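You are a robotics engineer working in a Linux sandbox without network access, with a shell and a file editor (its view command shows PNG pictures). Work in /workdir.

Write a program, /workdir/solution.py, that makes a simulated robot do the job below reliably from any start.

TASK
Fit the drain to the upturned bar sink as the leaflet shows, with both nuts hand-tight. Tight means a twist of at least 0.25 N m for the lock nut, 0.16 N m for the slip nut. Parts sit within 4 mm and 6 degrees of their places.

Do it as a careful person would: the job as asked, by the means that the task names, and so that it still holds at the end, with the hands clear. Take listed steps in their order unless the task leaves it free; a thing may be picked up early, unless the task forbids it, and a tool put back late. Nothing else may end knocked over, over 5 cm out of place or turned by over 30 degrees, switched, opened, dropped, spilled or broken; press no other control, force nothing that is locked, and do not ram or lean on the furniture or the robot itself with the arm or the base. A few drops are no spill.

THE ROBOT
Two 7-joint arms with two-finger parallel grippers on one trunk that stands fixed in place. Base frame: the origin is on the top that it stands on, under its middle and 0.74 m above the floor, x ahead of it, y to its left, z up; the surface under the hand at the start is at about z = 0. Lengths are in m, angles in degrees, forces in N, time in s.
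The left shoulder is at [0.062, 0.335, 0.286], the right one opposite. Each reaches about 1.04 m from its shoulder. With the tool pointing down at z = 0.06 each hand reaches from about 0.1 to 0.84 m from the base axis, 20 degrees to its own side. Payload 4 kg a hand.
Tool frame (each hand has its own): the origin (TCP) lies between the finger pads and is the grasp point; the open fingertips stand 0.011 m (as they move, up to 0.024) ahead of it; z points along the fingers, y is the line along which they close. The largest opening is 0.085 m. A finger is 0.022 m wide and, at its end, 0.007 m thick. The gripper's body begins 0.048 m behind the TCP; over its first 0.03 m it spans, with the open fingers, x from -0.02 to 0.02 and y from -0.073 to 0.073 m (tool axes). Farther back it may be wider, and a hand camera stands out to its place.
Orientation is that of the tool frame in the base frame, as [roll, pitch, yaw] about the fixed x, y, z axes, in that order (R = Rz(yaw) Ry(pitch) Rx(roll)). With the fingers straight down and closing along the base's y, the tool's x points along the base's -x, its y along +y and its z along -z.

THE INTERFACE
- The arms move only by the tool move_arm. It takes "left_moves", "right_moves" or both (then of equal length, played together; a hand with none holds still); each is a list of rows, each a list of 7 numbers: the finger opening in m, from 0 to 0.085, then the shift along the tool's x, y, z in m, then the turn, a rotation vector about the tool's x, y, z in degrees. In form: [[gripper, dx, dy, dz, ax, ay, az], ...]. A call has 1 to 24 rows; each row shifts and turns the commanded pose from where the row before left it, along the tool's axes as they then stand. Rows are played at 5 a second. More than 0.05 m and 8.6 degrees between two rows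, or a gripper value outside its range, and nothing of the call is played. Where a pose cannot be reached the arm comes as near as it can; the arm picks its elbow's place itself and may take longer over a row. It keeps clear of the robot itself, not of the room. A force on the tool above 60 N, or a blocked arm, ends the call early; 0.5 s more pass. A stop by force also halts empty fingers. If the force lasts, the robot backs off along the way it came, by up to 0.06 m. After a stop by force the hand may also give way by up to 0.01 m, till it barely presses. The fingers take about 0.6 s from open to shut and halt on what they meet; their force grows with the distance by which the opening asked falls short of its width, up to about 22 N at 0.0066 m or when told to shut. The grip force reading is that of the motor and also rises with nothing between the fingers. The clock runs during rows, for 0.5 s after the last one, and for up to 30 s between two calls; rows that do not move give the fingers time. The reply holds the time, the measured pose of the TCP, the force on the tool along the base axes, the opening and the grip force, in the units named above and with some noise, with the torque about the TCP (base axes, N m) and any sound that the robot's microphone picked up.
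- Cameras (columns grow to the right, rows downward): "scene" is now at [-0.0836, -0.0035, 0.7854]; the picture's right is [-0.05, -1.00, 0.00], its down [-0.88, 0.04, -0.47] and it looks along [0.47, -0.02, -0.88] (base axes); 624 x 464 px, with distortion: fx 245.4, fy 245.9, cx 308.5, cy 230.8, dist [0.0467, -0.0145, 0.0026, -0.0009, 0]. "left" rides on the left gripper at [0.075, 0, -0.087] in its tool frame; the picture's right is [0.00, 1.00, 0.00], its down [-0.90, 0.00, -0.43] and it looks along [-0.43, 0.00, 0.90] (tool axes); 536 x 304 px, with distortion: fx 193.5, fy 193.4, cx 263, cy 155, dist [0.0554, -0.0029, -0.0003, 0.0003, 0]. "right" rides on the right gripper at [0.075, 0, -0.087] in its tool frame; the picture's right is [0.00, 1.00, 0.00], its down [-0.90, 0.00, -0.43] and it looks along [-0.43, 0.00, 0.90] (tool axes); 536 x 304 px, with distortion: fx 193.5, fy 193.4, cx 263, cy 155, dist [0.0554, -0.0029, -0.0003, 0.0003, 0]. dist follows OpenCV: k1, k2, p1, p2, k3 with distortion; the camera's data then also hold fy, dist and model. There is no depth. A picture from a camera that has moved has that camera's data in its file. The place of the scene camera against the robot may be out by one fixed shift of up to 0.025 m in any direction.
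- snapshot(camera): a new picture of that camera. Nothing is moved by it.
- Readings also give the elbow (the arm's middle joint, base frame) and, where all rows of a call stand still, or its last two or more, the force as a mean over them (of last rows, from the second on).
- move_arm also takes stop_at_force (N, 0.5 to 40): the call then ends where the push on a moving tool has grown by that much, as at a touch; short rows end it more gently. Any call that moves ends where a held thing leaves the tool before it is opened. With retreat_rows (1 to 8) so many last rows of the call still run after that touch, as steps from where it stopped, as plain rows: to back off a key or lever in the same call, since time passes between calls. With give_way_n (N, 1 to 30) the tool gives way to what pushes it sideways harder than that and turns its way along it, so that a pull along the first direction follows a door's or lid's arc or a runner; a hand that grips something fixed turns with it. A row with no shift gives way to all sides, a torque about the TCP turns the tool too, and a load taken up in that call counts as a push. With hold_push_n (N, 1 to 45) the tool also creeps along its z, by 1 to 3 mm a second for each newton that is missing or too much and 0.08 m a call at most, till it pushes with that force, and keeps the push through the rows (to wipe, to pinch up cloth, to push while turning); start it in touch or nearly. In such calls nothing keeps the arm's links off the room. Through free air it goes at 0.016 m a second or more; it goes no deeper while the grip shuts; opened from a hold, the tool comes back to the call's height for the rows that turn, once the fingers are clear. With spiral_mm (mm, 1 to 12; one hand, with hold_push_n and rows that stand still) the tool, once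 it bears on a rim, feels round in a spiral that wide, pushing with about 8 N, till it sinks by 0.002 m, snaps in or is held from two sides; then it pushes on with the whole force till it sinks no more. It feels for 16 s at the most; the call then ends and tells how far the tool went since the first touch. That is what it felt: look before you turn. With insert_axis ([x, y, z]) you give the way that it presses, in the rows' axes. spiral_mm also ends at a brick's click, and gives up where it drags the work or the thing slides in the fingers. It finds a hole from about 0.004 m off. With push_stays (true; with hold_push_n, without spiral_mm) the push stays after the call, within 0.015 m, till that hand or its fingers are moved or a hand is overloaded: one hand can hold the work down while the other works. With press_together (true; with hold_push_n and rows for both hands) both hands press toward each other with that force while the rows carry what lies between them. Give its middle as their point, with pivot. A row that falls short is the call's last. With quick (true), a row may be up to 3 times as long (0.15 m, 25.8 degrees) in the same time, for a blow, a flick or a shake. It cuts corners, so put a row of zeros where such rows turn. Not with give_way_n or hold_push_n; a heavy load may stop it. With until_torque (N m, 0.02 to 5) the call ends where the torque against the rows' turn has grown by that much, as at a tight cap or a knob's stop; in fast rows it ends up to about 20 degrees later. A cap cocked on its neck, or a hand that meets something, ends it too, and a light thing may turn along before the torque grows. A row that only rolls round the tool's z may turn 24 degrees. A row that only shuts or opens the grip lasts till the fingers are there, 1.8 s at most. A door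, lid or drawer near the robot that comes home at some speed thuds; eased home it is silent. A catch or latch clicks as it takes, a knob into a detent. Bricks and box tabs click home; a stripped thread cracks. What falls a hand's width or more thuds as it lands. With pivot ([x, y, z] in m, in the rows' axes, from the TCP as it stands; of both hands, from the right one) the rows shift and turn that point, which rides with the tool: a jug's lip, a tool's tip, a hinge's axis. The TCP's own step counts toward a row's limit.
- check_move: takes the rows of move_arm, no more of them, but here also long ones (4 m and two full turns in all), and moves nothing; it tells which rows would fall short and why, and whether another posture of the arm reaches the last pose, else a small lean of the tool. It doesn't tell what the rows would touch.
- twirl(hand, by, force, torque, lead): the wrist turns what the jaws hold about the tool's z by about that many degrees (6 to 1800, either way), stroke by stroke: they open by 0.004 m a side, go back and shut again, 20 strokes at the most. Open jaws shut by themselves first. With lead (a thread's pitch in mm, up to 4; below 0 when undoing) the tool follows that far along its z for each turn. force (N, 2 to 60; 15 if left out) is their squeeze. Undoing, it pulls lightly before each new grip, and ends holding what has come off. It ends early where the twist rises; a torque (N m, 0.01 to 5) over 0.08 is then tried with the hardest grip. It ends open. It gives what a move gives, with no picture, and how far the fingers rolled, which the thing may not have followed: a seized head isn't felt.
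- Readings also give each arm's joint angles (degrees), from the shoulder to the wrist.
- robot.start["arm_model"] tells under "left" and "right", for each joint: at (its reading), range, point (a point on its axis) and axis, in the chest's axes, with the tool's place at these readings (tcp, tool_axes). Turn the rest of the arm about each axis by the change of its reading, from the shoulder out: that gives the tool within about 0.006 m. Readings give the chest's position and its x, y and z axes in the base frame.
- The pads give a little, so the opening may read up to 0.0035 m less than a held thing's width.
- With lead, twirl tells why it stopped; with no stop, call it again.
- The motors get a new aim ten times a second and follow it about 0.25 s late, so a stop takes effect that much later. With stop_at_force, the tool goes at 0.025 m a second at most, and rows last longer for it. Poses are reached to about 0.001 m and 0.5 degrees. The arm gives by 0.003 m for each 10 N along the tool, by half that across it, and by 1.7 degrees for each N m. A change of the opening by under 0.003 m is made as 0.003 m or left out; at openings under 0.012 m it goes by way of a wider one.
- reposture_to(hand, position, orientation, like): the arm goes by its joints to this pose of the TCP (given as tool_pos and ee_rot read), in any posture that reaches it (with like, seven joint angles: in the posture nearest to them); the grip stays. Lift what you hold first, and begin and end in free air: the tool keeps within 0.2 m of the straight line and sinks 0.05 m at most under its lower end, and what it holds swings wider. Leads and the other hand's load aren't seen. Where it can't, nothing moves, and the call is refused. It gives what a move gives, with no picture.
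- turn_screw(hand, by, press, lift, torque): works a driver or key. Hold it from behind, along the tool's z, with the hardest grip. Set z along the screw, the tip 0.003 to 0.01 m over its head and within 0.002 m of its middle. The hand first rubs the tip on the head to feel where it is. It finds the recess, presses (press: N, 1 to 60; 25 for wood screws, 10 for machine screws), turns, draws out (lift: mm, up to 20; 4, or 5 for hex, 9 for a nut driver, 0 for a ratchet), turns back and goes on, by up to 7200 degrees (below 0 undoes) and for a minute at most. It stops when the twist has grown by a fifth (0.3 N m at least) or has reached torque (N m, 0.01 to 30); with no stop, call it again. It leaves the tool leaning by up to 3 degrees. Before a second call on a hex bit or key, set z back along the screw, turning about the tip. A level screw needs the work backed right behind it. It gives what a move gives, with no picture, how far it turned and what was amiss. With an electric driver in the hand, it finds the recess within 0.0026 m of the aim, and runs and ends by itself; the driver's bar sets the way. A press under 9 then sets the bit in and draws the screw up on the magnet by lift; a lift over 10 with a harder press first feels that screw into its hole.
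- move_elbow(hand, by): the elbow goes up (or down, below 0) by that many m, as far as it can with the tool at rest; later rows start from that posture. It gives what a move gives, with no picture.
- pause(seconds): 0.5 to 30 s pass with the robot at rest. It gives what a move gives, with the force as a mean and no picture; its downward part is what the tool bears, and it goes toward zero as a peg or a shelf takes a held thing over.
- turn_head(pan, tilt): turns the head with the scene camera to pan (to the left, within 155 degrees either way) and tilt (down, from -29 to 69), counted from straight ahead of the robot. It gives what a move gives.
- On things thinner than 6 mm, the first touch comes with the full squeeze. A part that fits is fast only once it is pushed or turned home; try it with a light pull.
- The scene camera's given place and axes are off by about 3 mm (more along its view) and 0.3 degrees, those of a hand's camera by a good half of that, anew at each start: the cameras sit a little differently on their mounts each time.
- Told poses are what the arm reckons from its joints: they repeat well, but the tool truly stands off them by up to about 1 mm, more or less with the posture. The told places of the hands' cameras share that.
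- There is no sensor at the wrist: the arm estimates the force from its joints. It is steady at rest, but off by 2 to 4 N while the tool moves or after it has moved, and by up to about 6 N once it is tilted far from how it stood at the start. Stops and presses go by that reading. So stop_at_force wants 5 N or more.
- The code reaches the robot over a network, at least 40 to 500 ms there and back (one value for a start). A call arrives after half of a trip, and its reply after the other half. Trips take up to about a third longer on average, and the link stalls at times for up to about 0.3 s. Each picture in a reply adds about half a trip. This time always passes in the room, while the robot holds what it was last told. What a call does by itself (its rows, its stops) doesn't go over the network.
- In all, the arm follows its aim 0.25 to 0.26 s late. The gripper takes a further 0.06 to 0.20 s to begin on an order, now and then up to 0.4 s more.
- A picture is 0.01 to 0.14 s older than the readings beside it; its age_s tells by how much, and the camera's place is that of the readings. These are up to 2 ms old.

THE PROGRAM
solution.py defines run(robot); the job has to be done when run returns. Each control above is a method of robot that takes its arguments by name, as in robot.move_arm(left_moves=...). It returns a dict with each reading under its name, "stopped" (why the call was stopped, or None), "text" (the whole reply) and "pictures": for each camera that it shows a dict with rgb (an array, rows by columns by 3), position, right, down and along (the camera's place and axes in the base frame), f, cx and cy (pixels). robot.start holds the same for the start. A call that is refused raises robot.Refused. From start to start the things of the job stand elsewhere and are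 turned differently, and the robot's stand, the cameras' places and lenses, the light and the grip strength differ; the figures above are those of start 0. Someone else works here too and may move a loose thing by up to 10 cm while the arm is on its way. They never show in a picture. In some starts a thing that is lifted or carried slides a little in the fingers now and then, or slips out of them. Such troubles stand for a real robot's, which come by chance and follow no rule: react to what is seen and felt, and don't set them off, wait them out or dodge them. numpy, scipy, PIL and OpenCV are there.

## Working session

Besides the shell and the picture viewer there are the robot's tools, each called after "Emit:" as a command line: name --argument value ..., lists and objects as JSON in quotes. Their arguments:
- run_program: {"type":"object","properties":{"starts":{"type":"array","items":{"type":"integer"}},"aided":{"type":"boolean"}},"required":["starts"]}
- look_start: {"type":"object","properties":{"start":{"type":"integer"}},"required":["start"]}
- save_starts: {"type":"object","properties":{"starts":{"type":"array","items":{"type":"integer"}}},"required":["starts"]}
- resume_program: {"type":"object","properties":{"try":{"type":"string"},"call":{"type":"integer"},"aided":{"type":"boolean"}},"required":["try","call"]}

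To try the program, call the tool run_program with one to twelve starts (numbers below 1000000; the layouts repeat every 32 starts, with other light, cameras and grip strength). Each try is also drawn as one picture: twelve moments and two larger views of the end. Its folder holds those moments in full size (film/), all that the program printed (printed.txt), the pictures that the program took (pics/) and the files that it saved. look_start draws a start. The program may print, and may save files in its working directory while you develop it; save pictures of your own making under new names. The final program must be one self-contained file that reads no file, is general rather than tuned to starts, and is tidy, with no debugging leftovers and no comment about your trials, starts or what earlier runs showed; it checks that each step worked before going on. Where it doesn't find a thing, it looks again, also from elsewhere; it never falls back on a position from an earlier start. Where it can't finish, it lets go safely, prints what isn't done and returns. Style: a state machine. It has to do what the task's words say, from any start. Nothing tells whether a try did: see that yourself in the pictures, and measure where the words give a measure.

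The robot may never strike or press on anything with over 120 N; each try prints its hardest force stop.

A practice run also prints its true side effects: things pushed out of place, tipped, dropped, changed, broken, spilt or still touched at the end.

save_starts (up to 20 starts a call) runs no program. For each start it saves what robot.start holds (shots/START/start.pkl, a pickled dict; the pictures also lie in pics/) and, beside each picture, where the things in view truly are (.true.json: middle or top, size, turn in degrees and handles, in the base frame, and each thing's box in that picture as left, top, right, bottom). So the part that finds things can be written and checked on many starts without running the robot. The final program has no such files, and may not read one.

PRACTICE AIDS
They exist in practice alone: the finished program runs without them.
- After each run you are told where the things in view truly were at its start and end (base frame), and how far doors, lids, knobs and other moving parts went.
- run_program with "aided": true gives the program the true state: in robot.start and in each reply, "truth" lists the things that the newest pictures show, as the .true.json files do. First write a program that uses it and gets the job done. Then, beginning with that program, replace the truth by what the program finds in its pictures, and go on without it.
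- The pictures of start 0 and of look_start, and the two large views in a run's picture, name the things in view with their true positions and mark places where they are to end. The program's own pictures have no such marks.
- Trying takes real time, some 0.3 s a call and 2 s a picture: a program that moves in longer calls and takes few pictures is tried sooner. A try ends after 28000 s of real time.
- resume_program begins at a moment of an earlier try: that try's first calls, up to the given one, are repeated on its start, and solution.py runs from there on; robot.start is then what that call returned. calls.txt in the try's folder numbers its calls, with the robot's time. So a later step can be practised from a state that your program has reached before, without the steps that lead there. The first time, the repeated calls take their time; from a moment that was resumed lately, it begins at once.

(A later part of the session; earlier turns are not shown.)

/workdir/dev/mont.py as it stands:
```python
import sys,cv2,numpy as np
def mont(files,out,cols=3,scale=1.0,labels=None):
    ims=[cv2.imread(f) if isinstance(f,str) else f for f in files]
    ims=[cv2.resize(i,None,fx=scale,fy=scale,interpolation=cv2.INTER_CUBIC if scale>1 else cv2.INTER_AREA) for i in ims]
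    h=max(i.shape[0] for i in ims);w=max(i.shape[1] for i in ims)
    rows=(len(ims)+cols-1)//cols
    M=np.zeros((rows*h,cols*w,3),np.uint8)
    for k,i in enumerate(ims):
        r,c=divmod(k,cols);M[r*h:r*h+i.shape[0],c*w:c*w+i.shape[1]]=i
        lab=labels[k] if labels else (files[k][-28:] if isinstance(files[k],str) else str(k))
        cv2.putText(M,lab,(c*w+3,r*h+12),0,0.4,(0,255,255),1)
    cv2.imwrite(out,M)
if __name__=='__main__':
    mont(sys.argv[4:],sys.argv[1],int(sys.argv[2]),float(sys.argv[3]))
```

```bash
cd /workdir; sed -n 1,400p src/g_job.py
```

```text
# ---------------------------------------------------------------------------- the job

YAWS = range(0, 360, 15)
LEANS = range(-48, 49, 8)
MOST_SLANT = 36             # of the hand to a part that it puts on
FLAT_LEAN = 55              # of the hand at a ring that lies flat
HOVER = 0.025               # of a held part over the drain, while the camera lines them up
MOST_STEPS = 80             # states entered for one part before the job is given up
MOST_JAMS = 8               # of one nut; forcing it further would turn the sink
LOCK_TORQUE = 0.38
LONG_STROKE, SHORT_STROKE = (90, 0.3), (30, 0.4)    # swing, and the torque at which it ends early
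STROKE_LEAN, STROKE_OPENING = 45, 0.072


def jaw_pose(base, yaw, lean, width, grip, rise=0.0022):
    """The tool pose that closes on the axis of base with the fingertips grip above it.

    Leaning fingertips cross the axis no more than rise above their low corner."""
    R, side, slope = attitude(yaw, lean), (1 if lean >= 0 else -1), np.radians(abs(lean))
    inset = min(PAD_WIDTH / 2 * np.cos(slope), rise / max(np.tan(slope), 1e-6))
    corner = grip * UP - side * inset * heading(yaw)
    return base.carrying(Pose(corner - R @ [-side * PAD_WIDTH / 2, 0, fingertip(width)], R))


def views(target, distance, leans, yaws=YAWS):
    """Tool poses whose camera looks at the target from that distance."""
    attitudes = [attitude(yaw, lean) for lean in leans for yaw in yaws]
    return [Pose(target - R @ (CAMERA + distance * CAMERA_VIEW), R) for R in attitudes]


def differ(pose, other, shift, tilt):
    return length(pose.p - other.p) > shift or angle_between(pose.axis, other.axis) > tilt


def sidelong(part, slant):
    """Whether the slip nut is held so that the palm passes beside the tailpiece, not over it."""
    return (np.abs(slant - STROKE_LEAN) < 7) & (part is SLIP_NUT)


def awkward(part, slant):
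    """Whether a part that is held at this slant has to be taken anew before it is put on."""
    return (np.abs(slant) > MOST_SLANT) & (part not in RINGS) & ~sidelong(part, slant)


def ring_grasps(room, part, pose, footings):
    """Pinches of a ring's wall, and a cost for each.

    Where it lies on the ground, only the corners of steeply leaning fingers catch its edges."""
    frame, poses, costs = Pose(pose.p, tipped_to(pose.axis)), [], []
    for spoke, cost in zip(SPOKES, footings):
        wall, within = frame.outward(np.outer([WALL, WALL - 0.025], heading(spoke)))
        leans = LEANS if wall[2] - room.ground(within) > 0.012 else [FLAT_LEAN] + [0] * (part is GASKET)
        for side, lean in itertools.product((-90, 90), leans):
            poses.append(jaw_pose(Pose(wall, frame.R), spoke + side, lean, part.width, 0.0, 0.0008))
            costs.append(cost + 3 * (leans is not LEANS))
    return poses, np.array(costs)


def lip_grasps(pose):
    """Pinches of the upturned shell's lip, leaning so far that the wrist can turn it over."""
    frame = Pose(pose.p, tipped_to(-pose.axis))
    poses = [jaw_pose(Pose(frame.outward(WALL * heading(spoke)), frame.R), spoke + side, lean,
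                      WALL_WIDTH, -0.007, 0.005)
             for spoke in SPOKES if abs(frame.R[2] @ heading(spoke)) < 0.2
             for side in (-90, 90) for lean in (62, 52)]
    return poses, np.zeros(len(poses))


def round_grasps(part, pose):
    """Grasps across a part that stands, stands on its head or lies on its side, and their costs."""
    yaws, leans, grip = YAWS, LEANS, part.grip
    if upright(pose) or part is SHELL:
        base = Pose(pose.p, tipped_to(pose.axis))
    elif pose.axis[2] < -0.7:
        base = Pose(pose.outward(part.height * UP), tipped_to(-pose.axis))
        leans, grip = (60, 50, 30, 0), 0.03 if part is TAILPIECE else 0.002
    else:
        middle = pose.outward(part.height / 2 * UP)
        base = Pose(middle, np.eye(3))
        yaws, grip = bearing(pose.axis) + np.array([0, 180]), -0.012
        leans = range(0, 51, 10) if part is SLIP_NUT else range(-50, 61, 10)    # it shows best from above
    rise = 0.0008 if part is WASHER else 0.0022       # its spigot is short
    poses = [jaw_pose(base, yaw, lean, span(part, pose), grip, rise) for yaw in yaws for lean in leans]
    return poses, np.zeros(len(poses))


class Job:
    """The state machine. Each state is a method that gives the next state."""

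    def __init__(self, robot):
        self.link = Link(robot)
        self.arms = [Arm(self.link, name) for name in HANDS]
        self.room = Room([arm.shoulder for arm in self.arms], robot.start["head pan, tilt"][0])
        for arm, other in zip(self.arms, self.arms[::-1]):
            arm.room, arm.other = self.room, other
        self.arm = self.arms[0]     # the arm at work
        self.tight = set()
        self.jams = Counter()
        self.missed = set()         # parts that a whole search did not turn up
        self.footings = None        # how well the present ring can be pinched at each of SPOKES
        self.witness = None         # the picture in which the present part was last seen
        self.inspections = {}       # part: the last picture of its place on the outlet
        self.attempts = []          # part and tool pose of each failed grasp and of each placing
        self.ghosts = []            # part and place of each sighting that came to nothing

    @property
    def undone(self):
        return [part for part in PARTS
                if part not in (self.tight if part in TIGHT_SEAT else self.room.fitted)]

    @property
    def part(self):
        return self.undone[0]

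    def run(self):
        state, steps = self.survey, Counter()
        while self.undone and state != self.finish and steps[self.part] < MOST_STEPS:
            steps[self.part] += 1
            try:
                state = state()
            except Setback as setback:
                print(f"Setback: {setback}.")
                state = self.recover
        self.finish()

    # ---- choosing an arm and a pose

    def choose(self, poses, extra=lambda arm: 0.0, arms=None, margin=ROOMY, **context):
        """Take the arm that suits one of these poses best. Gives its best poses in order."""
        options = []
        for arm in arms or self.arms:
            cost = (arm.burden(poses, margin, alone=True, **context) + extra(arm)
                    + np.array([arm.aim.apart(pose)[1] for pose in poses]) / 300)
            order = [k for k in np.argsort(cost)[:8] if np.isfinite(cost[k])]
            if order:
                options.append((cost[order[0]] + 0.5 * (arm is not self.arm), arm, order))
        if not options:
            raise NoWay("neither hand can get to where it is needed")
        _, self.arm, order = min(options, key=rating)
        places = [poses[order[0]].p, poses[order[0]].outward(-WRIST * UP)]
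        if not self.park(self.arm.other, places):       # the arm at work may bar its way
            self.park(self.arm)
            self.park(self.arm.other, places)
        return [poses[k] for k in order]

    def wariness(self, poses):
        """A cost for tool poses that are like those at which the present part was tried before."""
        return np.array([sum(6 * np.all(np.less(pose.apart(tried), (0.03, 25)))
                             for part, tried in self.attempts if part is self.part) for pose in poses])

    def park(self, arm, places=()):
        """Take an arm away from the sink and the other arm's work at places. Tells if it went."""
        other = arm.other
        reaches = np.array([self.room.sink.p, other.aim.p, *places]) - other.shoulder
        bearings, spans = np.array(sorted((bearing(reach), length(reach[:2])) for reach in reaches)).T
        busy = np.vstack([other.shoulder + np.linspace(0, np.interp(a, bearings, spans) * heading(a), 6)
                          for a in [*bearings, *np.arange(bearings[0], bearings[-1], 15)]])[:, :2]

        def crowding(pose):
            wrist = pose.outward(-WRIST * UP)
            taken = np.vstack([np.linspace(arm.elbows(wrist), wrist, 4), pose.p])[:, :2]
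            return excess(0.42 - length(taken[:, None] - busy).min(axis=1), 0.08).sum()

        poses = [arm.from_polar(around, out, 0.38, 0, 0)
                 for around in range(-135, 136, 15) for out in (0.17, 0.25, 0.33, 0.41)]
        poses = [pose for pose in poses if length(pose.p[:2]) > 0.3]        # the head's pole swings round
        cost = arm.burden(poses, ROOMY, alone=True) + [
            crowding(pose) + length(pose.p - arm.shoulder) + length(pose.p - arm.aim.p) for pose in poses]
        if arm.aim.p[2] < 0.35 or crowding(arm.aim) > cost.min() + 0.3:
            try:
                arm.travel([poses[k] for k in np.argsort(cost)[:5]])
            except NoWay:
                return False
        return True

    def look(self, target, distance, leans=(25, 10, 0), arms=None, unlike=None):
        """A picture of the target from a hand's camera, at that distance if there is room.

        It is taken from another side than the picture given as unlike."""
        poses = [pose for more in (0, 0.07, 0.2) for pose in views(target, distance + more, leans)]
        costs = np.array([self.room.behind_sink(target + circle(0.04, 0), eye).sum()
                          + 120 * (length(eye - target) - distance)
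                          for eye in (pose.outward(CAMERA) for pose in poses)])
        if unlike:
            costs += [60 * (abs(wrap(pose.yaw - unlike.hand.yaw)) < 55) for pose in poses]
        goals = self.choose(poses, lambda arm: costs, arms, opening=WIDEST)
        if not self.arm.calibrated:
            self.calibrate()
        self.arm.travel(goals, opening=WIDEST)
        picture = self.arm.picture()
        self.room.note(picture)
        return picture

    def calibrate(self):
        """Look at the sink's pads from three sides, to learn how the hand's camera sits."""
        arm, room, pictures = self.arm, self.room, []
        outward = bearing(room.sink.p - arm.shoulder)
        for side in (-80, 0, 80):
            poses = views(room.sink.p, max(0.24, room.stack_top() + 0.03), (25, 12, 0),
                          outward + side + np.array([0, -20, 20]))
            cost = arm.burden(poses, ROOMY, WIDEST)
            if np.isfinite(cost.min()):
                arm.travel([poses[k] for k in np.argsort(cost)[:3]], opening=WIDEST)
                pictures.append(arm.picture())
                room.note(pictures[-1])
        mount = mount_error(room, pictures)
        if mount is not None:
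            arm.mount, arm.calibrated = mount, True

    def find_sink(self, picture, held=()):
        if not locate_sink(self.room, picture, held):
            raise Setback("the sink does not show under the hand")

    def scene_picture(self, pan=None):
        if pan is not None:
            self.link.call("turn_head", pan=float(np.clip(pan, -100, 100)), tilt=60.0)
            self.room.pan = self.link.readings["head pan, tilt"][0]
        return Picture(self.link.call("snapshot", camera="scene")["pictures"]["scene"], np.zeros(6))

    def note_waiting(self, picture):
        """Update where the later parts are, as far as a hand's picture shows them."""
        room = self.room
        for part in self.undone[1:]:
            if part in room.fitted:
                continue
            known = room.loose.get(part)
            pose = known and sight(room, picture, part, known.p, 0.04)
            pose = pose or sight(room, picture, part, picture.camera.p, 0.45)
            if pose:
                room.place(part, pose)
            elif known and picture.shows_table(known.outward(part.cloud)):
                del room.loose[part]
        room.note(picture)

    # ---- the states

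    def survey(self):
        """Find the sink and the parts, with the arms out of the way."""
        pictures = itertools.chain((self.scene_picture(pan) for pan in (None, 0, -35, 35)),
                                   (arm.picture() for arm in self.arms))
        picture = next((p for p in pictures if locate_sink(self.room, p)), None)
        if picture is None:
            print("The sink is nowhere to be seen.")
            return self.finish
        self.room.note(picture)
        for arm in sorted(self.arms, key=lambda arm: length(arm.aim.p - arm.shoulder)):
            self.park(arm)
        pictures = (picture, self.scene_picture())
        self.room.note(pictures[1])
        for part in PARTS:
            match, pose = max((best_match(self.room, picture, part) for picture in pictures),
                              key=rating)
            if match > FAR_MATCH:
                self.room.place(part, pose)
        return self.find

    def leads(self, part):
        """Places at which to look for a part, the likely ones first."""
        room, shun = self.room, []
        near = room.last_seen.get(part, room.sink.p)
        if part in room.last_seen:
            yield near
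            shun.append(near)
        for pan in (None, bearing(near), bearing(near) - 45, bearing(near) + 45):
            for arm in (self.arm, self.arm.other):
                self.park(arm, [near])
            pose = sight(room, self.scene_picture(pan), part, thorough=pan is not None, shun=shun)
            if pose:
                yield pose.p
                shun.append(pose.p)
        places = room.cells[6::14, 6::14].reshape(-1, 3)
        places = places[(room.inside(places) > 0.03) & (room.beside_sink(places) > 0)]
        yield from [room.sink.p, *places[np.argsort(length(places - near))]]

    def search(self, picture, near, reach, witness=None):
        """Search a hand's picture thoroughly for the present part. Gives match and pose."""
        ghosts = [place for part, place in self.ghosts if part is self.part]
        shun = [place for place in ghosts if sum(length(np.array(ghosts) - place) < 0.02) > 1]
        return best_match(self.room, picture, self.part, near, reach, True, shun, witness)

    def spot(self, picture, near, reach):
        """Note the present part if it shows in a picture, and in a second one if there is doubt."""
        part, room = self.part, self.room
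        match, pose = self.search(picture, near, reach)
        if match > CLOSE_MATCH and doubtful(pose):
            room.loose[part], witness = pose, picture
            try:
                picture = self.look(pose.p, 0.29, unlike=witness)
            finally:
                del room.loose[part]
            match, pose = self.search(picture, pose.p, 0.2, witness)
        if match < CLOSE_MATCH:
            return None
        self.note_found(picture, pose)
        self.note_waiting(picture)
        return pose

    def find(self):
        """Get a close look at the next part."""
        part, room = self.part, self.room
        room.loose.pop(part, None)
        for lead in self.leads(part):
            over_sink = room.beside_sink(lead * [1, 1, 0]) < 0
            target = np.array([*lead[:2], min(lead[2], room.stack_top()) if over_sink else 0.0])
            with suppress(NoWay):
                picture = self.look(target, 0.29)
                if over_sink:
                    locate_sink(room, picture)
                if self.spot(picture, target, 0.22):
                    return self.fetch
        print(f"The {part.name} is nowhere to be seen.")
        if part in self.missed:
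            return self.finish
        self.missed.add(part)
        self.ghosts.clear()
        return self.check

    def note_found(self, picture, pose):
        room = self.room
        room.loose = {part: at for part, at in room.loose.items() if length(at.p - pose.p) > 0.025}
        room.place(self.part, pose)
        self.witness = picture
        if self.part in RINGS and picture.opening > 0.06:
            self.footings = footing(picture, pose)

    def look_again(self, picture, sure, enough):
        """The present part's pose from closer by, or None. A match under sure starts a search."""
        part, before = self.part, self.room.loose[self.part]
        match, pose = fit_resting(self.room, picture, part, before)
        if match < sure:
            better, other = self.search(picture, before.p, 0.15, self.witness)
            if better > max(match + 0.05, CLOSE_MATCH):
                match, pose = better, other
        if match < enough:
            self.ghosts.append((part, before.p))
            return None
        self.note_found(picture, pose)
        return pose

    def hidden(self, hand):
        """Whether the sink hides the present part from the camera of a hand at this pose."""
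        points = self.room.loose[self.part].outward(self.part.cloud[::5])
        return self.room.behind_sink(points, hand.outward(CAMERA)).mean() > 0.3

    def grasps(self, opening):
        """Choose an arm for the present part. Gives grasps after which it reaches the outlet."""
        part, pose = self.part, self.room.loose[self.part]
        poses, costs = (ring_grasps(self.room, part, pose, self.footings) if part in RINGS
                        else lip_grasps(pose) if pinched(part, pose) else round_grasps(part, pose))
        held = np.array([pose.axis @ grasp.R for grasp in poses])
        slants = np.round(np.degrees(np.arctan2(held[:, 0], -held[:, 2])))
        costs += self.wariness(poses) + [10 * self.hidden(grasp) for grasp in poses]
        if upright(pose):
            usual = excess(np.abs(slants), 11 if part in RINGS + (WASHER,) else 18) + 25 * (part is SLIP_NUT)
            costs += np.where(sidelong(part, slants), slants / 16, usual) + 8 * awkward(part, slants)
        else:
            costs += excess(np.abs(slants) - 45, 15)
        above = self.room.on_outlet(self.room.stack_top() + 0.03)

        def extra(arm):
            def burden(poses):
                return arm.burden(poses, SNUG, opening, part, alone=True)

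            onward = {slant: burden([jaw_pose(above, yaw, slant, part.width, part.grip)
                                     for yaw in YAWS]).min() for slant in set(slants)}
            return (costs + burden([backed(grasp, STANDOFF) for grasp in poses]) / 3
                    + [min(onward[slant], 30) * upright(pose) for slant in slants])

        return self.choose(poses, extra, margin=SNUG, opening=opening, without=part)

    def pick(self):
        """Take the present part, with one look from just behind the grasp and one from there."""
        part, room = self.part, self.room
        pose = room.loose[part]
        opening = 0.032 if pinched(part, pose) else min(span(part, pose) + 0.022, WIDEST)
        try:
            goals = [backed(grasp, STANDOFF) for grasp in self.grasps(opening)]
        except NoWay:
            self.ghosts.append((part, pose.p))
            raise
        arm = self.arm
        if not arm.calibrated:
            self.calibrate()
        self.attempts.append((part, backed(goals[0], -STANDOFF)))
        goal = arm.travel(goals, lambda goal: [backed(goal, -STANDOFF)], opening=WIDEST)
        self.attempts[-1] = (part, backed(goal, -STANDOFF))
        picture = arm.picture()
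        self.note_waiting(picture)
        seen = self.look_again(picture, 0.78 if upright(pose) else 0.9, CLOSE_MATCH)
        if seen is None:
            return self.find
        if differ(seen, pose, 0.006, 8):
            self.attempts.pop()
            return self.pick
        self.reach_round(seen, backed(goal, -STANDOFF).moved(seen.p - pose.p), opening)
        there = seen if self.hidden(arm.pose) else self.look_again(arm.picture(), 0.55, 0.4)
        if there is None or differ(there, seen, 0.005, 12):
            arm.go([goal], step=0.015)
            return self.pick if there else self.find
        arm.grasp(part, seen)
```

```bash
cd /workdir; sed -n 400,750p src/g_job.py
```

```text
        arm.grasp(part, seen)
        self.attempts.pop()
        del room.loose[part]
        on_drain, foot = room.on_drain(part, seen), seen.outward(part.cloud)[:, 2].min()
        if not on_drain:
            arm.withdraw()
        elif arm.feel_toward(arm.aim.moved(max(room.stack_top() + 0.015 - foot, 0.01) * UP), 12):
            arm.release(opening)
            raise Setback(f"the {part.name} does not come off the drain")
        return self.set_aside if awkward(part, arm.slant) or (on_drain and part in PERCHED) else self.carry

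    def reach_round(self, pose, grasp, opening):
        """Feel the way to a grasp. At a ring the fingertips go on down, past it or to the ground."""
        arm, part = self.arm, self.part
        arm.jaws = opening
        arm.settle(backed(grasp, STANDOFF - 0.02))
        touched = arm.feel_toward(grasp, force=10)
        if touched and length(arm.pose.p - grasp.p) > 0.007:
            arm.go([backed(grasp, STANDOFF)], step=0.015)
            raise Setback(f"the fingers met something on the way to the {part.name}")
        if part in RINGS:
            if touched or arm.feel_toward(grasp.moved(-0.007 * pose.axis), force=7, step=0.002):
                arm.go([arm.aim.moved(-0.0028 * UP)])
        elif touched:
            arm.rise(0.002)
        else:
            arm.settle(grasp)

    def set_aside(self):
        """Put the part down to take it anew."""
        try:
            self.put_on_clearing()
        except NoWay:
            self.put_below()
        return self.check_below if self.part in PERCHED else self.find

    def put_on_clearing(self):
        """Put the held part on a clear spot of the table, as nearly upright as the hand can."""
        arm, part, poses, costs = self.arm, self.arm.load, [], []
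        leans = {np.clip(arm.slant, -most, most) for most in (75, 65, 57, 50, 40, 20)}
        spots = self.room.clearings(arm.aim.p, arm.shoulder)[:24:3]
        for spot, lean, yaw, gap in itertools.product(spots, leans, range(0, 360, 30), (0.002, 0.012)):
            R = attitude(yaw, lean)
            poses.append(Pose(lying(part, spot, R @ arm.held.axis).p + gap * UP - R @ arm.held.p, R))
            costs.append(abs(arm.slant - lean) / 2 + 100 * gap + 3 * length(spot - arm.aim.p))
        if not poses:
            raise NoWay("there is no clear spot on the table")
        goals = self.choose(poses, lambda arm: np.array(costs), [arm], SNUG)
        above = arm.travel([goal.moved(0.04 * UP) for goal in goals],
                           lambda goal: [backed(goal.moved(-0.04 * UP), by) for by in (0, STANDOFF)])
        self.put_down(above.moved(-0.041 * UP))

    def put_below(self):
        """Put the held part down where the hand is, and be wary of this grasp from now on."""
        goal = self.arm.aim.moved(-self.arm.pose.outward(self.arm.held.p)[2] * UP)
        self.attempts.append((self.part, goal))
        self.put_down(goal)

    def put_down(self, goal):
        arm = self.arm
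        arm.feel_toward(goal, force=6)
        self.room.place(arm.load, arm.pose.carrying(arm.held))
        arm.release(arm.opening + 0.024)
        arm.go([backed(arm.aim, STANDOFF)], step=0.015)

    def over_outlet(self, yaw, z):
        """The tool pose that holds the part upright on the outlet's axis, its foot at z."""
        R = attitude(yaw, self.arm.slant)
        return Pose(self.room.on_outlet(z).p - R @ self.arm.held.p, R)

    def release_height(self, yaw):
        """How far down the held part can be taken before the hand would meet the drain."""
        part, level = self.part, self.over_outlet(yaw, 0.0)
        if part in RINGS:
            return 0.159 - level.outward(gripper_blocks(part.width)[0])[:, 2].min()
        if sidelong(part, self.arm.slant):
            return part.seat
        palm = level.outward([[-0.02, 0, PALM], [0.02, 0, PALM]])[:, 2].min()
        return max(part.seat, self.room.stack_top() + 0.005 - palm)

    def blindness(self):
        """For each of YAWS, a cost if the hand's camera would see little of the sink's pads.

        A low camera in line with them has the part in the way, a high one across them the fingers."""
        slant, pads = self.arm.slant, bearing(self.room.sink.R[:, 0])
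        worst = np.cos(np.radians(np.array(YAWS) - pads + 90 * (slant > 0)))
        return excess(np.abs(worst) - 0.7, 0.08) * (not -10 < slant < 25)

    def line_up(self, yaw, refit):
        """Bring the held part over the outlet, as the hand's camera shows them both.

        Gives the last picture."""
        arm = self.arm
        for _ in range(4):
            picture = arm.picture()
            arm.held = refit(picture, self.part, arm.held)
            self.find_sink(picture, [(self.part, arm.pose.carrying(arm.held))])
            goal = self.over_outlet(yaw, self.room.stack_top() + HOVER)
            if length((goal.p - arm.pose.p)[:2]) < 0.008 and arm.pose.apart(goal)[1] < 3:
                break
            arm.settle(goal)
        return picture

    def carry(self):
        """Take the held part over the outlet."""
        arm = self.arm
        poses = [self.over_outlet(yaw, self.room.stack_top() + HOVER) for yaw in YAWS]
        goals = self.choose(poses, lambda arm: self.blindness() + self.wariness(poses), [arm], SNUG)
        arm.travel(goals, lambda goal: [self.over_outlet(goal.yaw, self.release_height(goal.yaw))])
        self.attempts.append((self.part, arm.aim))
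        return self.slip_over if sidelong(self.part, arm.slant) else self.lower

    def lower(self):
        """Lower the held part onto the outlet; where it catches, try again a little aside."""
        arm, part, yaw, top = self.arm, self.part, self.arm.aim.yaw, self.room.stack_top()
        for shift in [np.zeros(3), *circle(0.0012, 0, 4), *circle(0.0022, 0, 6)]:
            self.line_up(yaw, fit_held)
            lowest = self.release_height(yaw)
            arm.settle(self.over_outlet(yaw, top + 0.009).moved(shift))
            press = 0.004 * (lowest == part.seat)
            arm.feel_toward(self.over_outlet(yaw, lowest - press).moved(shift), force=7, step=0.003)
            if arm.pose.outward(arm.held.p)[2] < lowest + 0.004:
                return self.leave
            arm.go([self.over_outlet(yaw, top + 0.015)], step=0.01)
        print(f"The {part.name} does not go on as it is held.")
        return self.set_aside

    def slip_over(self):
        """Pass the slip nut down the tailpiece, which may stand a little aside, onto its thread."""
        arm, yaw, top = self.arm, self.arm.aim.yaw, self.room.stack_top()
        picture = self.line_up(yaw, fit_from_above)
        offset = tube_offset(self.room, picture, picture.hand.carrying(arm.held))
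        if offset is None:
            raise Setback("the tailpiece does not show under the slip nut")
        arm.settle(self.over_outlet(yaw, top - 0.005).moved(offset))
        arm.feel_toward(self.over_outlet(yaw, SLIP_NUT.seat - 0.004), force=7, step=0.003)
        if arm.pose.outward(arm.held.p)[2] > SLIP_NUT.seat + 0.015:
            raise Setback("the slip nut caught on the tailpiece")
        return self.leave

    def leave(self):
        """Let the part go on the outlet and lift the hand off it."""
        arm, part = self.arm, self.part
        self.room.last_seen[part] = self.room.on_outlet(part.seat).p
        arm.release(0.017 if part in RINGS else arm.opening + 0.014)
        self.lift_clear(part.seat + part.height)
        return self.check

    def lift_clear(self, top=0.0):
        tips = self.arm.aim.outward(np.vstack(gripper_blocks(self.arm.jaws)[:2]))[:, 2].min()
        self.arm.rise(max(self.room.stack_top(), top) + 0.025 - tips)

    def inspect(self):
        """A picture of the present part's place from a new side, and the part's pose if it is there."""
        part, room = self.part, self.room
        room.fitted[part] = part.seat       # so that the hand keeps clear of it
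        try:
            picture = self.look(room.on_outlet(part.seat).p, 0.22, (-22, -12),
                                unlike=self.inspections.get(part))
        finally:
            del room.fitted[part]
        self.inspections[part] = picture
        locate_sink(room, picture)
        return picture, fit_seated(room, picture, part)

    def check(self):
        """See whether the present part sits in its place."""
        part, room = self.part, self.room
        room.loose.pop(part, None)
        picture, pose = self.inspect()
        if pose is None:
            picture, pose = self.inspect()
        if pose:
            self.note_found(picture, pose)
        pose = pose or self.spot(picture, room.sink.p, 0.15)
        if pose and seated(room, part, pose):
            del room.loose[part]
            room.fitted[part] = part.seat
            return self.next_step()
        print(f"The {part.name} is not in its place.")
        if part in PERCHED and not (pose and room.on_drain(part, pose)):
            return self.check_below
        return self.fetch if pose else self.find

    def check_below(self):
        """Go back to the part on which the present one is to rest, as it may have been knocked."""
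        below = PARTS[PARTS.index(self.part) - 1]
        del self.room.fitted[below]
        self.room.last_seen[below] = self.room.on_outlet(below.seat).p
        return self.check

    def next_step(self):
        if self.part not in self.room.fitted:
            return self.find
        return self.tighten_lock_nut if self.part is LOCK_NUT else self.tighten_slip_nut

    def fetch(self):
        """Choose how to deal with the present part where it was found."""
        part, pose = self.part, self.room.loose[self.part]
        round_outlet = (length((pose.p - self.room.sink.p)[:2]) < 0.021
                        and pose.outward(part.cloud)[:, 2].max() < OUTLET_TOP)
        return self.press_ring if part in RINGS and round_outlet else self.pick

    def press_ring(self):
        """Press the high side of a cocked ring down the outlet's cone, with the fingers shut."""
        part, room = self.part, self.room
        ring = room.loose.pop(part)
        spoke = bearing(-ring.axis)
        high = ring.p + tipped_to(ring.axis) @ ((WALL + 0.007) * heading(spoke))
        low = room.on_outlet(part.seat - 0.002).p + (WALL + 0.007) * heading(spoke)

        def path(yaw):
            return [Pose(point + fingertip(0) * UP, attitude(yaw))
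                    for point in (np.array([*high[:2], OUTLET_TOP + 0.02]), high + 0.012 * UP, low)]

        goals = self.choose([path(spoke + side)[0] for side in (0, 180)], margin=SNUG, opening=0.002)
        yaw = self.arm.travel(goals, lambda goal: path(goal.yaw), opening=0.002).yaw
        for pose in path(yaw)[1:]:
            if self.arm.feel_toward(pose, force=12):
                break
        self.lift_clear()
        return self.check

    def run_down(self, rolled, stopped):
        """Note that the present nut was turned. Tells whether it stopped at the end of its thread."""
        nut, fitted = self.part, self.room.fitted
        fitted[nut] = max(fitted[nut] - PITCH * rolled / 360, TIGHT_SEAT[nut])
        down = fitted[nut] < TIGHT_SEAT[nut] + 0.002
        if stopped and rolled < 15 and not down:
            self.jams[nut] += 1
            raise Setback(f"the {nut.name} jams before it is down")
        return stopped and down

    def tighten_lock_nut(self):
        """Run the lock nut down from above, a turn at a time, till it is tight."""
        room, tight = self.room, TIGHT_SEAT[LOCK_NUT]

        def grip_at(yaw, lift=0.0):
            z = max(room.fitted[LOCK_NUT] + 0.0028, tight + 0.0042)
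            return jaw_pose(room.on_outlet(z + lift), yaw, 0, LOCK_NUT.width, 0)

        goals = self.choose([grip_at(yaw, 0.04) for yaw in YAWS], margin=SNUG, opening=0.075,
                            extra=lambda arm: [abs(wrap(yaw - bearing(room.sink.p - arm.shoulder))) / 40
                                               for yaw in YAWS])
        arm = self.arm
        yaw = arm.travel(goals, lambda goal: [grip_at(goal.yaw)], opening=0.075).yaw
        for _ in range(8):
            self.find_sink(arm.picture())
            arm.settle(grip_at(yaw, min(max(arm.pose.p[2] - grip_at(yaw).p[2], 0), 0.02)))
            if arm.feel_toward(grip_at(yaw), force=10):
                raise Setback("the fingers met something on the way to the lock nut")
            if self.run_down(*arm.twirl(360, LOCK_TORQUE)):
                self.lift_clear()
                self.tight.add(LOCK_NUT)
                return self.find
        del room.fitted[LOCK_NUT]
        raise Setback("the lock nut does not come tight")

    def stroke_arc(self, first, lean, swing=LONG_STROKE[0]):
        base = self.room.on_outlet(max(self.room.fitted[SLIP_NUT] - 0.002, TIGHT_SEAT[SLIP_NUT]))
        return [jaw_pose(base, yaw, lean, SLIP_NUT.width, 0.0025)
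                for yaw in first - np.arange(0, swing + 1, 7.5)]

    def tighten_slip_nut(self):
        """Turn the slip nut by strokes from the side, as the tailpiece stands in the way above."""
        arcs = [self.stroke_arc(yaw, lean) for yaw in YAWS for lean in (STROKE_LEAN, -STROKE_LEAN)]

        def ways_in(arms=None):
            return self.choose([backed(arc[0], 0.06) for arc in arcs], arms=arms, margin=SNUG,
                               opening=STROKE_OPENING, extra=lambda arm: [
                                   arm.burden(arc, 0.0, STROKE_OPENING, SLIP_NUT, True).max()
                                   for arc in arcs])

        ways_in()
        arm = self.arm
        self.find_sink(self.look(self.room.sink.p, 0.32, (0, -12, -22), [arm]))
        start = arm.travel(ways_in([arm]), lambda goal: self.stroke_arc(goal.yaw, goal.lean),
                           opening=STROKE_OPENING)
        arm.settle(backed(self.stroke_arc(start.yaw, start.lean)[0], 0.05))
        if arm.feel_toward(self.stroke_arc(start.yaw, start.lean)[0], force=10):
            raise Setback("the fingers met something on the way to the slip nut")
        stops = 0
        for _ in range(40):
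            # The torque reading drifts over a long swing, so two short ones have to bear a stop out.
            swing, torque = SHORT_STROKE if stops else LONG_STROKE
            arc = self.stroke_arc(start.yaw, start.lean, swing)
            arm.settle(arc[0])
            rolled, stopped = arm.stroke(arc, SLIP_NUT.width, torque)
            arm.set_jaws(STROKE_OPENING)
            stops = stops + 1 if self.run_down(rolled, stopped) else 0
            if stops == 3:
                arm.go([backed(arm.aim, 0.06)], step=0.015)
                self.tight.add(SLIP_NUT)
                return self.finish
            arm.go([pose for pose in arc[::-1] if wrap(pose.yaw - arm.aim.yaw) > -1] or arc[:1])
        del room.fitted[SLIP_NUT]
        raise Setback("the slip nut does not come tight")

    def free_hand(self):
        """Open the hand a little if it carries nothing, and draw it back from the work."""
        arm = self.arm
        arm.aim = arm.pose
        if not arm.load:
            arm.set_jaws(max(arm.opening + 0.008, arm.jaws))
        if self.at_drain():
            self.lift_clear()
        elif arm.aim.p[2] < 0.1:
            arm.withdraw()

    def at_drain(self):
        return length((self.arm.aim.p - self.room.sink.p)[:2]) < 0.1

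    def recover(self):
        """Free the hand after a setback, and go on from how things stand."""
        part, room = self.part, self.room
        if not room.last_seen:
            return self.survey
        with suppress(Setback):
            self.free_hand()
        if self.arm.load:
            return self.set_aside
        if self.jams[part] >= MOST_JAMS:
            return self.finish
        if part in room.fitted and room.fitted[part] < part.seat - 0.001:       # on its thread
            return self.next_step()
        return self.check if self.at_drain() or part in room.fitted else self.find

    def finish(self):
        """Put down what is held, take the hands away and say how things stand."""
        if self.room.sink:
            for put in (self.put_on_clearing, self.put_below):
                with suppress(Setback):
                    if self.arm.load:
                        put()
            with suppress(Setback):
                self.free_hand()
            for arm in (self.arm, self.arm.other, self.arm):
                with suppress(Setback):
                    self.park(arm)
        for part in self.undone:
            print(f"Not done: the {part.name} is not {'tight' if part in self.room.fitted else 'fitted'}.")
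        if not self.undone:
            print("The drain is fitted and both nuts are tight.")


def run(robot):
    Job(robot).run()
```

```bash
cd /workdir/dev; cat ds.py; cat lib0.py; nproc; cat z_dev.py
```

```text
import sys,glob,json,re,os,time,cv2,numpy as np
sys.path.insert(0,'/workdir/dev')
from mont import mont
src=''.join(open(f).read() for f in sorted(glob.glob('/workdir/src/[a-z]_*.py')))
exec(compile(src,'sol','exec'))
A0=np.column_stack([[0,1,0],[-0.9026,0,-0.4307],[-0.4307,0,0.9026]])
NAMES={p.name:p for p in PARTS}; NAMES['flanged tailpiece']=TAILPIECE
def pic(f,opening=0.085,mount=np.zeros(6)):
    d=json.load(open(f.replace('.png','.json'))); d['rgb']=cv2.imread(f)[:,:,::-1].copy()
    hand=None
    if 'scene' not in f:
        R=np.column_stack([d[k] for k in('right','down','along')])@A0.T
        hand=Pose(np.array(d['position'])-R@CAMERA,R)
    p=Picture(d,mount,hand,opening); p.bgr=d['rgb'][:,:,::-1].copy(); p.f=f
    return p
def truth(k):
    T={}
    for c in('scene','left','right'):
        for t in json.load(open('/workdir/shots/%d/pics/000_%s.true.json'%(k%32,c)))['things']: T[t['name']]=t
    return T
def draw(p,items,s=4,half=60,centre=None,mask=True):
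    im=cv2.resize(p.bgr,None,fx=s,fy=s,interpolation=cv2.INTER_CUBIC)
    if mask:
        for c in cv2.findContours(cv2.resize((p.cover==0).astype(np.uint8),None,fx=s,fy=s,interpolation=0),cv2.RETR_LIST,cv2.CHAIN_APPROX_NONE)[0]: cv2.polylines(im,[c],True,(255,255,0),1)
    U=[]
    for o,pose in items:
        uv,n=p.trace(o,pose);U.append(uv)
        for a,b in zip((uv+.5)*s-.5,n):
            cv2.circle(im,tuple(int(v*16) for v in a),14,(0,255,0),-1,cv2.LINE_AA,4)
    if centre is None:
        U=np.vstack(U);centre=(U.min(0)+U.max(0))/2
    if half is None: return im
    return cv2.getRectSubPix(im,(int(2*half*s),int(2*half*s)),tuple(float(v) for v in np.array(centre)*s))
import pickle
def load(run):
    out=[]
    with open((glob.glob('/workdir/runs/%s/log.pkl'%run) or glob.glob('/workdir/runs/%s*/log.pkl'%run))[0],'rb') as f:
        while True:
            try: out.append(pickle.load(f))
            except EOFError: return out
def rpic(r):
    d=dict(r['data']); d['rgb']=cv2.imdecode(r['png'],1)
    p=Picture(d,r['mount'],None if r['hand'] is None else Pose(*r['hand']),r['opening']); p.bgr=d['rgb'][:,:,::-1].copy(); p.truth=r['truth']; p.n=r['n']
    return p
def rroom(r):
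    room=Room([np.array([.06,.33,.286]),np.array([.06,-.33,.286])],0); room.sink=Pose(*r['sink']); room.fitted={NAMES[k]:v for k,v in r['fitted'].items()}
    room.bounds=np.array([[1,0,-2.]]); return room
def tpose(r,part):
    t=r['truth'].get(part.name)
    return t and Pose(np.array(t['centre'])-part.height/2*UP,np.eye(3))
def crop(p,point,half=50,s=4):
    return draw(p,[],s,half,p.pixels(np.array(point)),False)

def checked(run,r):
    if r['state'] not in('check','confirm') or r['hand'] is None: return None
    if int(run[:3])>=23 and r['state']=='check' and r['fitted']: return NAMES[list(r['fitted'])[-1]]
    return r['part'] and NAMES[r['part']]
RUNS=sorted(os.path.basename(os.path.dirname(f)) for f in glob.glob('/workdir/runs/*/log.pkl'))
import numpy as np, os, sys, pickle
from scipy.spatial.transform import Rotation as Rot
def down(yaw): # tool x heading = yaw
    return Rot.from_euler('xyz',[180,0,yaw],degrees=True).as_matrix()
class Bot:
    def __init__(s,robot):
        s.r=robot; s.last=robot.start
        s.g={h:min(0.085,s.last[h+'_opening']) for h in('left','right')}
    def pose(s,h):
        return np.array(s.last[h+'_tool_pos']),Rot.from_euler('xyz',s.last[h+'_ee_rot'],degrees=True).as_matrix()
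    def call(s,name,**k):
        r=getattr(s.r,name)(**k)
        if 'left_tool_pos' in r: s.last=r
        ex=[l for l in r['text'].split('\n') if not l.startswith(('clock','left_','right_','chest','head pan','taken','left joints','right joints'))]
        if ex: print('   >>',name,ex)
        return r
    def rows(s,h,p,R,g,step=0.04,ang=8,n=1):
        p0,R0=s.pose(h)
        rv=Rot.from_matrix(R0.T@R).as_rotvec()
        n=max(n,int(np.ceil(max(np.linalg.norm(p-p0)/step,np.degrees(np.linalg.norm(rv))/ang))))
        out=[];Rc=R0
        for i in range(n):
            out.append([g,*(Rc.T@(p-p0)/n),*np.degrees(rv/n)])
            Rc=Rc@Rot.from_rotvec(rv/n).as_matrix()
        return [[float(v) for v in r] for r in out]
    def go(s,h,p,R=None,g=None,step=0.04,ang=8,n=1,**k):
        if R is None:R=s.pose(h)[1]
        if g is None:g=s.g[h]
        s.g[h]=g
        rows=s.rows(h,np.array(p,float),R,g,step,ang,n)
        for i in range(0,len(rows),24):
            r=s.call('move_arm',**{h+'_moves':rows[i:i+24]},**k)
            if r['stopped']:break
        s.show(h,'go %s'%np.round(p,4))
        return r
    def show(s,h,tag):
        r=s.last
        print(tag,h[0],r[h+'_tool_pos'],r[h+'_ee_rot'],'F',r[h+'_wrist_force'],'M',r[h+'_moment'],'o',r[h+'_opening'],r[h+'_grasp_force'],'t',r['clock'],r['stopped'] or '')
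    def grip(s,h,g):
        s.g[h]=g
        r=s.call('move_arm',**{h+'_moves':[[g,0,0,0,0,0,0]]}); s.show(h,'grip %.3f'%g); return r
    def snap(s,c,*names):
        r=s.call('snapshot',camera=c)
        for t in r.get('truth',[]):
            if any(n in t['name'] for n in names): print('   truth',t['name'],t['centre'],t['yaw'],t['tilt'],t['foot_top_z'])
        return r
    def cam_to(s,h,target,dist,R,**k):
        al=R@np.array([-0.4307,0,0.9025]); c=np.array(target)-dist*al
        return s.go(h,c-R@np.array([0.075,0,-0.087]),R,**k)

tilt=lambda a,yaw=180: down(yaw)@Rot.from_euler('y',a,degrees=True).as_matrix()
SH={'left':np.array([0.062,0.335,0.286]),'right':np.array([0.062,-0.335,0.286])}
def tip(o): return np.interp(o,[0,.02,.034,.044,.058,.07,.085],[.024,.0243,.0232,.0222,.0195,.0165,.011])
def azim(h,p): d=p-SH[h]; return np.degrees(np.arctan2(d[1],d[0]))
def reach(h,p,yaw=None):
    yaw=azim(h,p) if yaw is None else yaw
    for a in range(0,50,2):
        R=tilt(-a,yaw)
        if np.linalg.norm(p-0.3095*R[:,2]-SH[h])>0.262: return R,a
def turn_to(b,h,p,yaw,g=None):
    # turn the way joint 7 allows
    p0,R0=b.pose(h); y0=np.degrees(np.arctan2(R0[1,0],R0[0,0]))
    w=lambda a:(a+180)%360-180
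    j=b.last[h+'_joint angles'][6]*(1 if h=='right' else -1)
    d=w(yaw-azim(h,p))-j+w(azim(h,p)-azim(h,p0)); d=w(yaw-y0)+360*round((d-w(yaw-y0))/360)
    n=int(abs(d)//120)+1
    for i in range(1,n+1): r=b.go(h,p0+(p-p0)*i/n,down(y0+d*i/n),g=g)
    return r
def joints(b,h): print('   q',b.last[h+'_joint angles'],b.last[h+'_elbow'])
def pick(b,h,n,c,w,ztip,og):
    R,a=reach(h,np.array([c[0],c[1],ztip+0.02])); ar=np.radians(a)
    p=np.array([c[0],c[1],ztip+0.011*np.sin(ar)])-tip(w)*R[:,2]
    print('pick',n,'tilt',a)
    turn_to(b,h,np.array([*(p-0.26*R[:,2])[:2],0.3]),azim(h,p),g=og); joints(b,h)
    b.go(h,p-0.08*R[:,2],R); b.snap(h,n)
    b.go(h,p,R,step=0.01); joints(b,h)
    b.grip(h,0.0); b.snap(h,n)
    p,R=b.pose(h)
    b.go(h,p+[0,0,0.03],R,step=0.015); b.snap(h,n)
    b.go(h,p+[0,0,0.27],R); b.snap(h,n);joints(b,h)
    return R,a,R.T@(np.array([c[0],c[1],0])-p)
S=np.array([0.36,-0.03,0])
def where(b,n):
    for cam in ('scene','right','left'):
        for t in b.call('snapshot',camera=cam)['truth']:
            if t['name']==n: return np.array(t['centre'])
def fetch(b,h,n,w,ztip,og,zfoot=0.22,yaw=None):
    for k in range(4):
        c=where(b,n)
        R,a,off=pick(b,h,n,c,w,ztip,og)
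        if b.last[h+'_opening']<0.01: continue
        r=b.go(h,S+[0,0,max(0.24,zfoot)]-R@off,R);joints(b,h)
        if b.last[h+'_opening']<0.01: continue
        r=b.go(h,S+[0,0,zfoot]-R@off,R,step=0.01);b.snap(h,n)
        if b.last[h+'_opening']<0.01: continue
        return R,off
    raise SystemExit
def side_pose(ax,phi,zc,th=45,hc=0.002,up=True):
    # lowest pad corner at height zc, hc from the axis toward the lean
    R=tilt(th,phi+180) if up else tilt(-th,phi)
    C=np.array([ax[0]+hc*np.cos(np.radians(phi)),ax[1]+hc*np.sin(np.radians(phi)),zc])
    return C-R@np.array([-0.011 if up else 0.011,0,0.0195]),R
def arc_rows(b,h,poses,g):
    p0,R0=b.pose(h);rows=[]
    for p,R in poses:
        rows.append([g,*(R0.T@(p-p0)),*Rot.from_matrix(R0.T@R).as_rotvec(degrees=True)]);p0,R0=p,R
    return [[float(v) for v in r] for r in rows]
def arc(b,h,ax,a0,a1,z0,z1,g,step=7,**k):
    n=int(np.ceil(abs(a1-a0)/step))
    P=[side_pose(ax,a0+(a1-a0)*i/n,z0+(z1-z0)*i/n) for i in range(1,n+1)]
    b.g[h]=g
    r=b.call('move_arm',**{h+'_moves':arc_rows(b,h,P,g)},**k)
    p,R=b.pose(h); F=np.array(r[h+'_wrist_force']);M=np.array(r[h+'_moment'])+np.cross(p-[ax[0],ax[1],p[2]],F)
    b.show(h,'arc %d Mz %.2f err %s'%(a1,M[2],np.round((p-P[-1][0])*1000,1)))
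    return r
2


# ======== development harness
import pickle, time, traceback
_print = print
def print(*a, **k):
    with open('dev.txt', 'a') as f: _print(*a, file=f, **k)
DEV = dict(truth={}, n=0, job=None, log=[], state='')
_call = Link.call
def call(self, control, **a):
    r = _call(self, control, **a)
    DEV['n'] += 1
    if control == 'snapshot':
        DEV['truth'] = {t['name'].replace('flanged ', ''): t for t in r.get('truth', [])}
    elif control != 'check_move':
        ex = [l for l in r['text'].split('\n') if not l.startswith(('clock','left_','right_','chest','head pan','taken','left joints','right joints'))]
        if ex: print('     >>', DEV['n'], control, [e[:110] for e in ex])
    elif 'fall short' in r['text']:
        print('     >> check', r['text'][-150:].replace('\n', ' '))
    return r
Link.call = call
_pinit = Picture.__init__
def pinit(self, data, mount, hand=None, opening=None):
    _pinit(self, data, mount, hand, opening)
    job = DEV['job']; self.truth = DEV['truth']
    ok, jpg = cv2.imencode('.png', data['rgb'])
    d = {k: v for k, v in data.items() if k != 'rgb'}
    rec = dict(n=DEV['n'], state=DEV['state'], data=d, png=jpg, mount=mount, hand=None if hand is None else (hand.p, hand.R), opening=opening, truth=self.truth,
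               part=job.undone[0].name if job.undone else None, arm=job.arm.name, load=bool(job.arm.load), held=None if job.arm.held is None else (job.arm.held.p, job.arm.held.R),
               sink=None if job.room.sink is None else (job.room.sink.p, job.room.sink.R), fitted={p.name: z for p, z in job.room.fitted.items()})
    with open('log.pkl', 'ab') as f: pickle.dump(rec, f)
Picture.__init__ = pinit
def mm(v): return np.round(np.asarray(v) * 1000, 1).tolist()
def err(part, pose, picture):
    t = picture.truth.get(part.name)
    s = 'at %s tilt %.0f' % (mm(pose.p), angle_between(pose.axis, UP))
    if t: s += ' err %s (true tilt %s)' % (mm(pose.outward(part.height / 2 * UP) - t['centre']), t['tilt'])
    return s
def hook(name, show):
    f = globals()[name]
    def g(*a, **k):
        r = f(*a, **k); s = show(r, *a, **k)
        if s: print('   ', DEV['n'], name, s)
        return r
    globals()[name] = g
def _sink(r, room, picture, held=()):
    t = picture.truth.get('bar sink')
    return '%s %s yaw %.1f' % (r, mm(room.sink.p[:2]) if room.sink else None, bearing(room.sink.R[:, 0]) if room.sink else 0) + (' err %s' % mm(room.sink.p[:2] - t['centre'][:2]) if t and r else '')
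hook('locate_sink', _sink)
hook('mount_error', lambda r, room, v: 'NONE (does not show)' if r is None else '%d views %s %s sink %s' % (len(v), mm(r[:3]), np.round(r[3:], 2), mm(room.sink.p[:2])))
def _best(r, room, picture, part, near=None, reach=0, thorough=False, shun=(), witness=None):
    m, pose = r; mine = part is DEV['job'].part
    t = picture.truth.get(part.name)
    good = pose is not None and t and length(pose.outward(part.height / 2 * UP) - t['centre']) < (0.01 if picture.hand is not None else 0.04)
    if not mine and (m < (0.6 if picture.hand is not None else 0.4) or good or not picture.truth): return
    return '%s e%d %.2f %s' % (part.name + ' W' * bool(witness), 1 + 2 * thorough, m, err(part, pose, picture) if pose else (t and (t['centre'], t['tilt'])))
hook('best_match', _best)
_again = Job.look_again
def again(self, picture, sure, enough):
    m, p = fit_resting(self.room, picture, self.part, self.room.loose[self.part])
    print('   ', DEV['n'], 'again %.2f' % m, err(self.part, p, picture))
    return _again(self, picture, sure, enough)
Job.look_again = again
def _held(r, picture, part, held):
    pose = picture.hand.carrying(r)
    return 'kept ' + err(part, pose, picture) if r is held else 'SLIDE %s %.1f  %s' % (mm(r.p - held.p), angle_between(r.axis, held.axis), err(part, pose, picture))
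hook('fit_held', _held)
def _seat(r, room, picture, part):
    t = picture.truth.get(part.name)
    return '%s %s' % (part.name, r and '%s tilt %.0f' % (mm(r.p - room.on_outlet(part.seat).p), angle_between(r.axis, UP))) + (' true %s %s tilt %s yaw %s' % (t['centre'], t['foot_top_z'], t['tilt'], t['yaw']) if t else '')
hook('fit_seated', _seat)
def method(cls, name, show):
    f = getattr(cls, name)
    def g(self, *a, **k):
        r = f(self, *a, **k); print('   ', DEV['n'], self.name, name, show(self, r, *a, **k)); return r
    setattr(cls, name, g)
method(Arm, 'travel', lambda s, r, *a, **k: '%s yaw %.0f lean %.0f q %s' % (np.round(r.p, 3), wrap(r.yaw), r.lean, np.round(s.reading('joint angles')).astype(int).tolist()))
method(Arm, 'feel_toward', lambda s, r, goal, *a, **k: '%s left %s F %s' % (r, mm(goal.p - s.pose.p), s.reading('wrist_force')) + (' foot %.4f' % s.pose.outward(s.held.p)[2] if s.load else ''))
method(Arm, 'grasp', lambda s, r, *a: 'opening %.4f force %s held %s slant %.0f' % (s.opening, s.reading('grasp_force'), mm(s.held.p), s.slant))
method(Arm, 'stroke', lambda s, r, *a: '%.0f %s opening %.4f Mz %s F %s q %s' % (r[0], r[1], s.opening, s.reading('moment')[2], s.reading('wrist_force'), np.round(s.joints[4:]).astype(int).tolist()))
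def state(name):
    f = getattr(Job, name)
    def g(self):
        DEV['state'] = name
        print('== %s [%s] call %d t=%.0f' % (name, self.undone[0].name if self.undone else '', DEV['n'], self.link.readings['clock']))
        return f(self)
    setattr(Job, name, g)
for n in 'survey find pick set_aside carry lower slip_over check check_below fetch press_ring tighten_lock_nut tighten_slip_nut confirm recover finish give_up'.split():
    if hasattr(Job, n): state(n)
def run(robot):
    job = DEV['job'] = Job(robot)
    try:
        if 'dev_main' in globals(): dev_main(job)
        else: job.run()
    except Exception:
        print(traceback.format_exc()[-1500:]); _print(traceback.format_exc()[-600:])
    _print(*[l[:90] for l in open('dev.txt').read().split('\n') if l.startswith(('Setback', 'The ', 'Not done', 'RES'))][-14:], sep='\n')
ALL = {}
def true_gaps(arm, pose):
    corners = gripper_blocks(arm.jaws_width())
    if arm.load: corners += [arm.held.outward(circle(r, z)) for r, z, _ in arm.load.profile[1::2]]
    balls = np.vstack([np.pad(np.vstack(corners), ((0, 0), (0, 1))), HAND_BALLS])
    w = pose.outward(-WRIST * UP); e = arm.elbows(w)
    P = np.vstack([pose.outward(balls[:, :3]), np.linspace(e, w, 5)]); r = np.append(balls[:, 3], [0.045] * 5)
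    out = {}
    for name, t in ALL.items():
        q = (P - t['centre']) @ turn(t['yaw'] * UP); h = np.array(t['size']) / 2
        if name == 'drain leaflet':
            d = np.stack([np.abs(q[:, 0]) - h[0], (np.abs(q[:, 1]) - h[1] * (1 - P[:, 2] / 0.265)) * 0.94, P[:, 2] - 0.265], 1)
        elif name == 'sink clip carton' or (name in ('tailpiece', 'lock shell') and DEV['job'].undone and name != DEV['job'].part.name and name not in [p.name for p in DEV['job'].room.fitted] and t['centre'][2] < 0.06):
            d = np.abs(q) - h
        else: continue
        out[name] = np.min(length(np.maximum(d, 0)) - r)
    return out
_follow = Arm.follow
def follow(self, poses, *a, **k):
    ALL.update(DEV['truth']); worst = {}
    for a0, b0 in zip([self.aim] + poses, poses):
        for s in (0.5, 1):
            for name, g in true_gaps(self, a0.toward(b0, s)).items():
                if g < worst.get(name, (0.02 if name[0] in 'ds' else 0.006,))[0]: worst[name] = (round(g, 3), np.round(b0.p, 3).tolist())
    if worst: print('   ## NEAR', DEV['n'], self.name, DEV['state'], worst)
    return _follow(self, poses, *a, **k)
Arm.follow = follow
hook('fit_from_above', _held)
hook('tube_offset', lambda r, room, picture, nut: 'NONE (does not show)' if r is None else str(mm(r)))
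```

```bash
cd /workdir/dev; time python3 seat6.py
```

```text
('lock nut', 'absent', 'absent') 110
('lock nut', 'cocked', 'cocked') 7
('lock nut', 'square', 'square') 122
('slip nut', 'absent', 'absent') 130
('slip nut', 'square', 'absent') 2
('slip nut', 'square', 'square') 104
real	0m44.933s
user	1m25.196s
sys	0m3.319s
```

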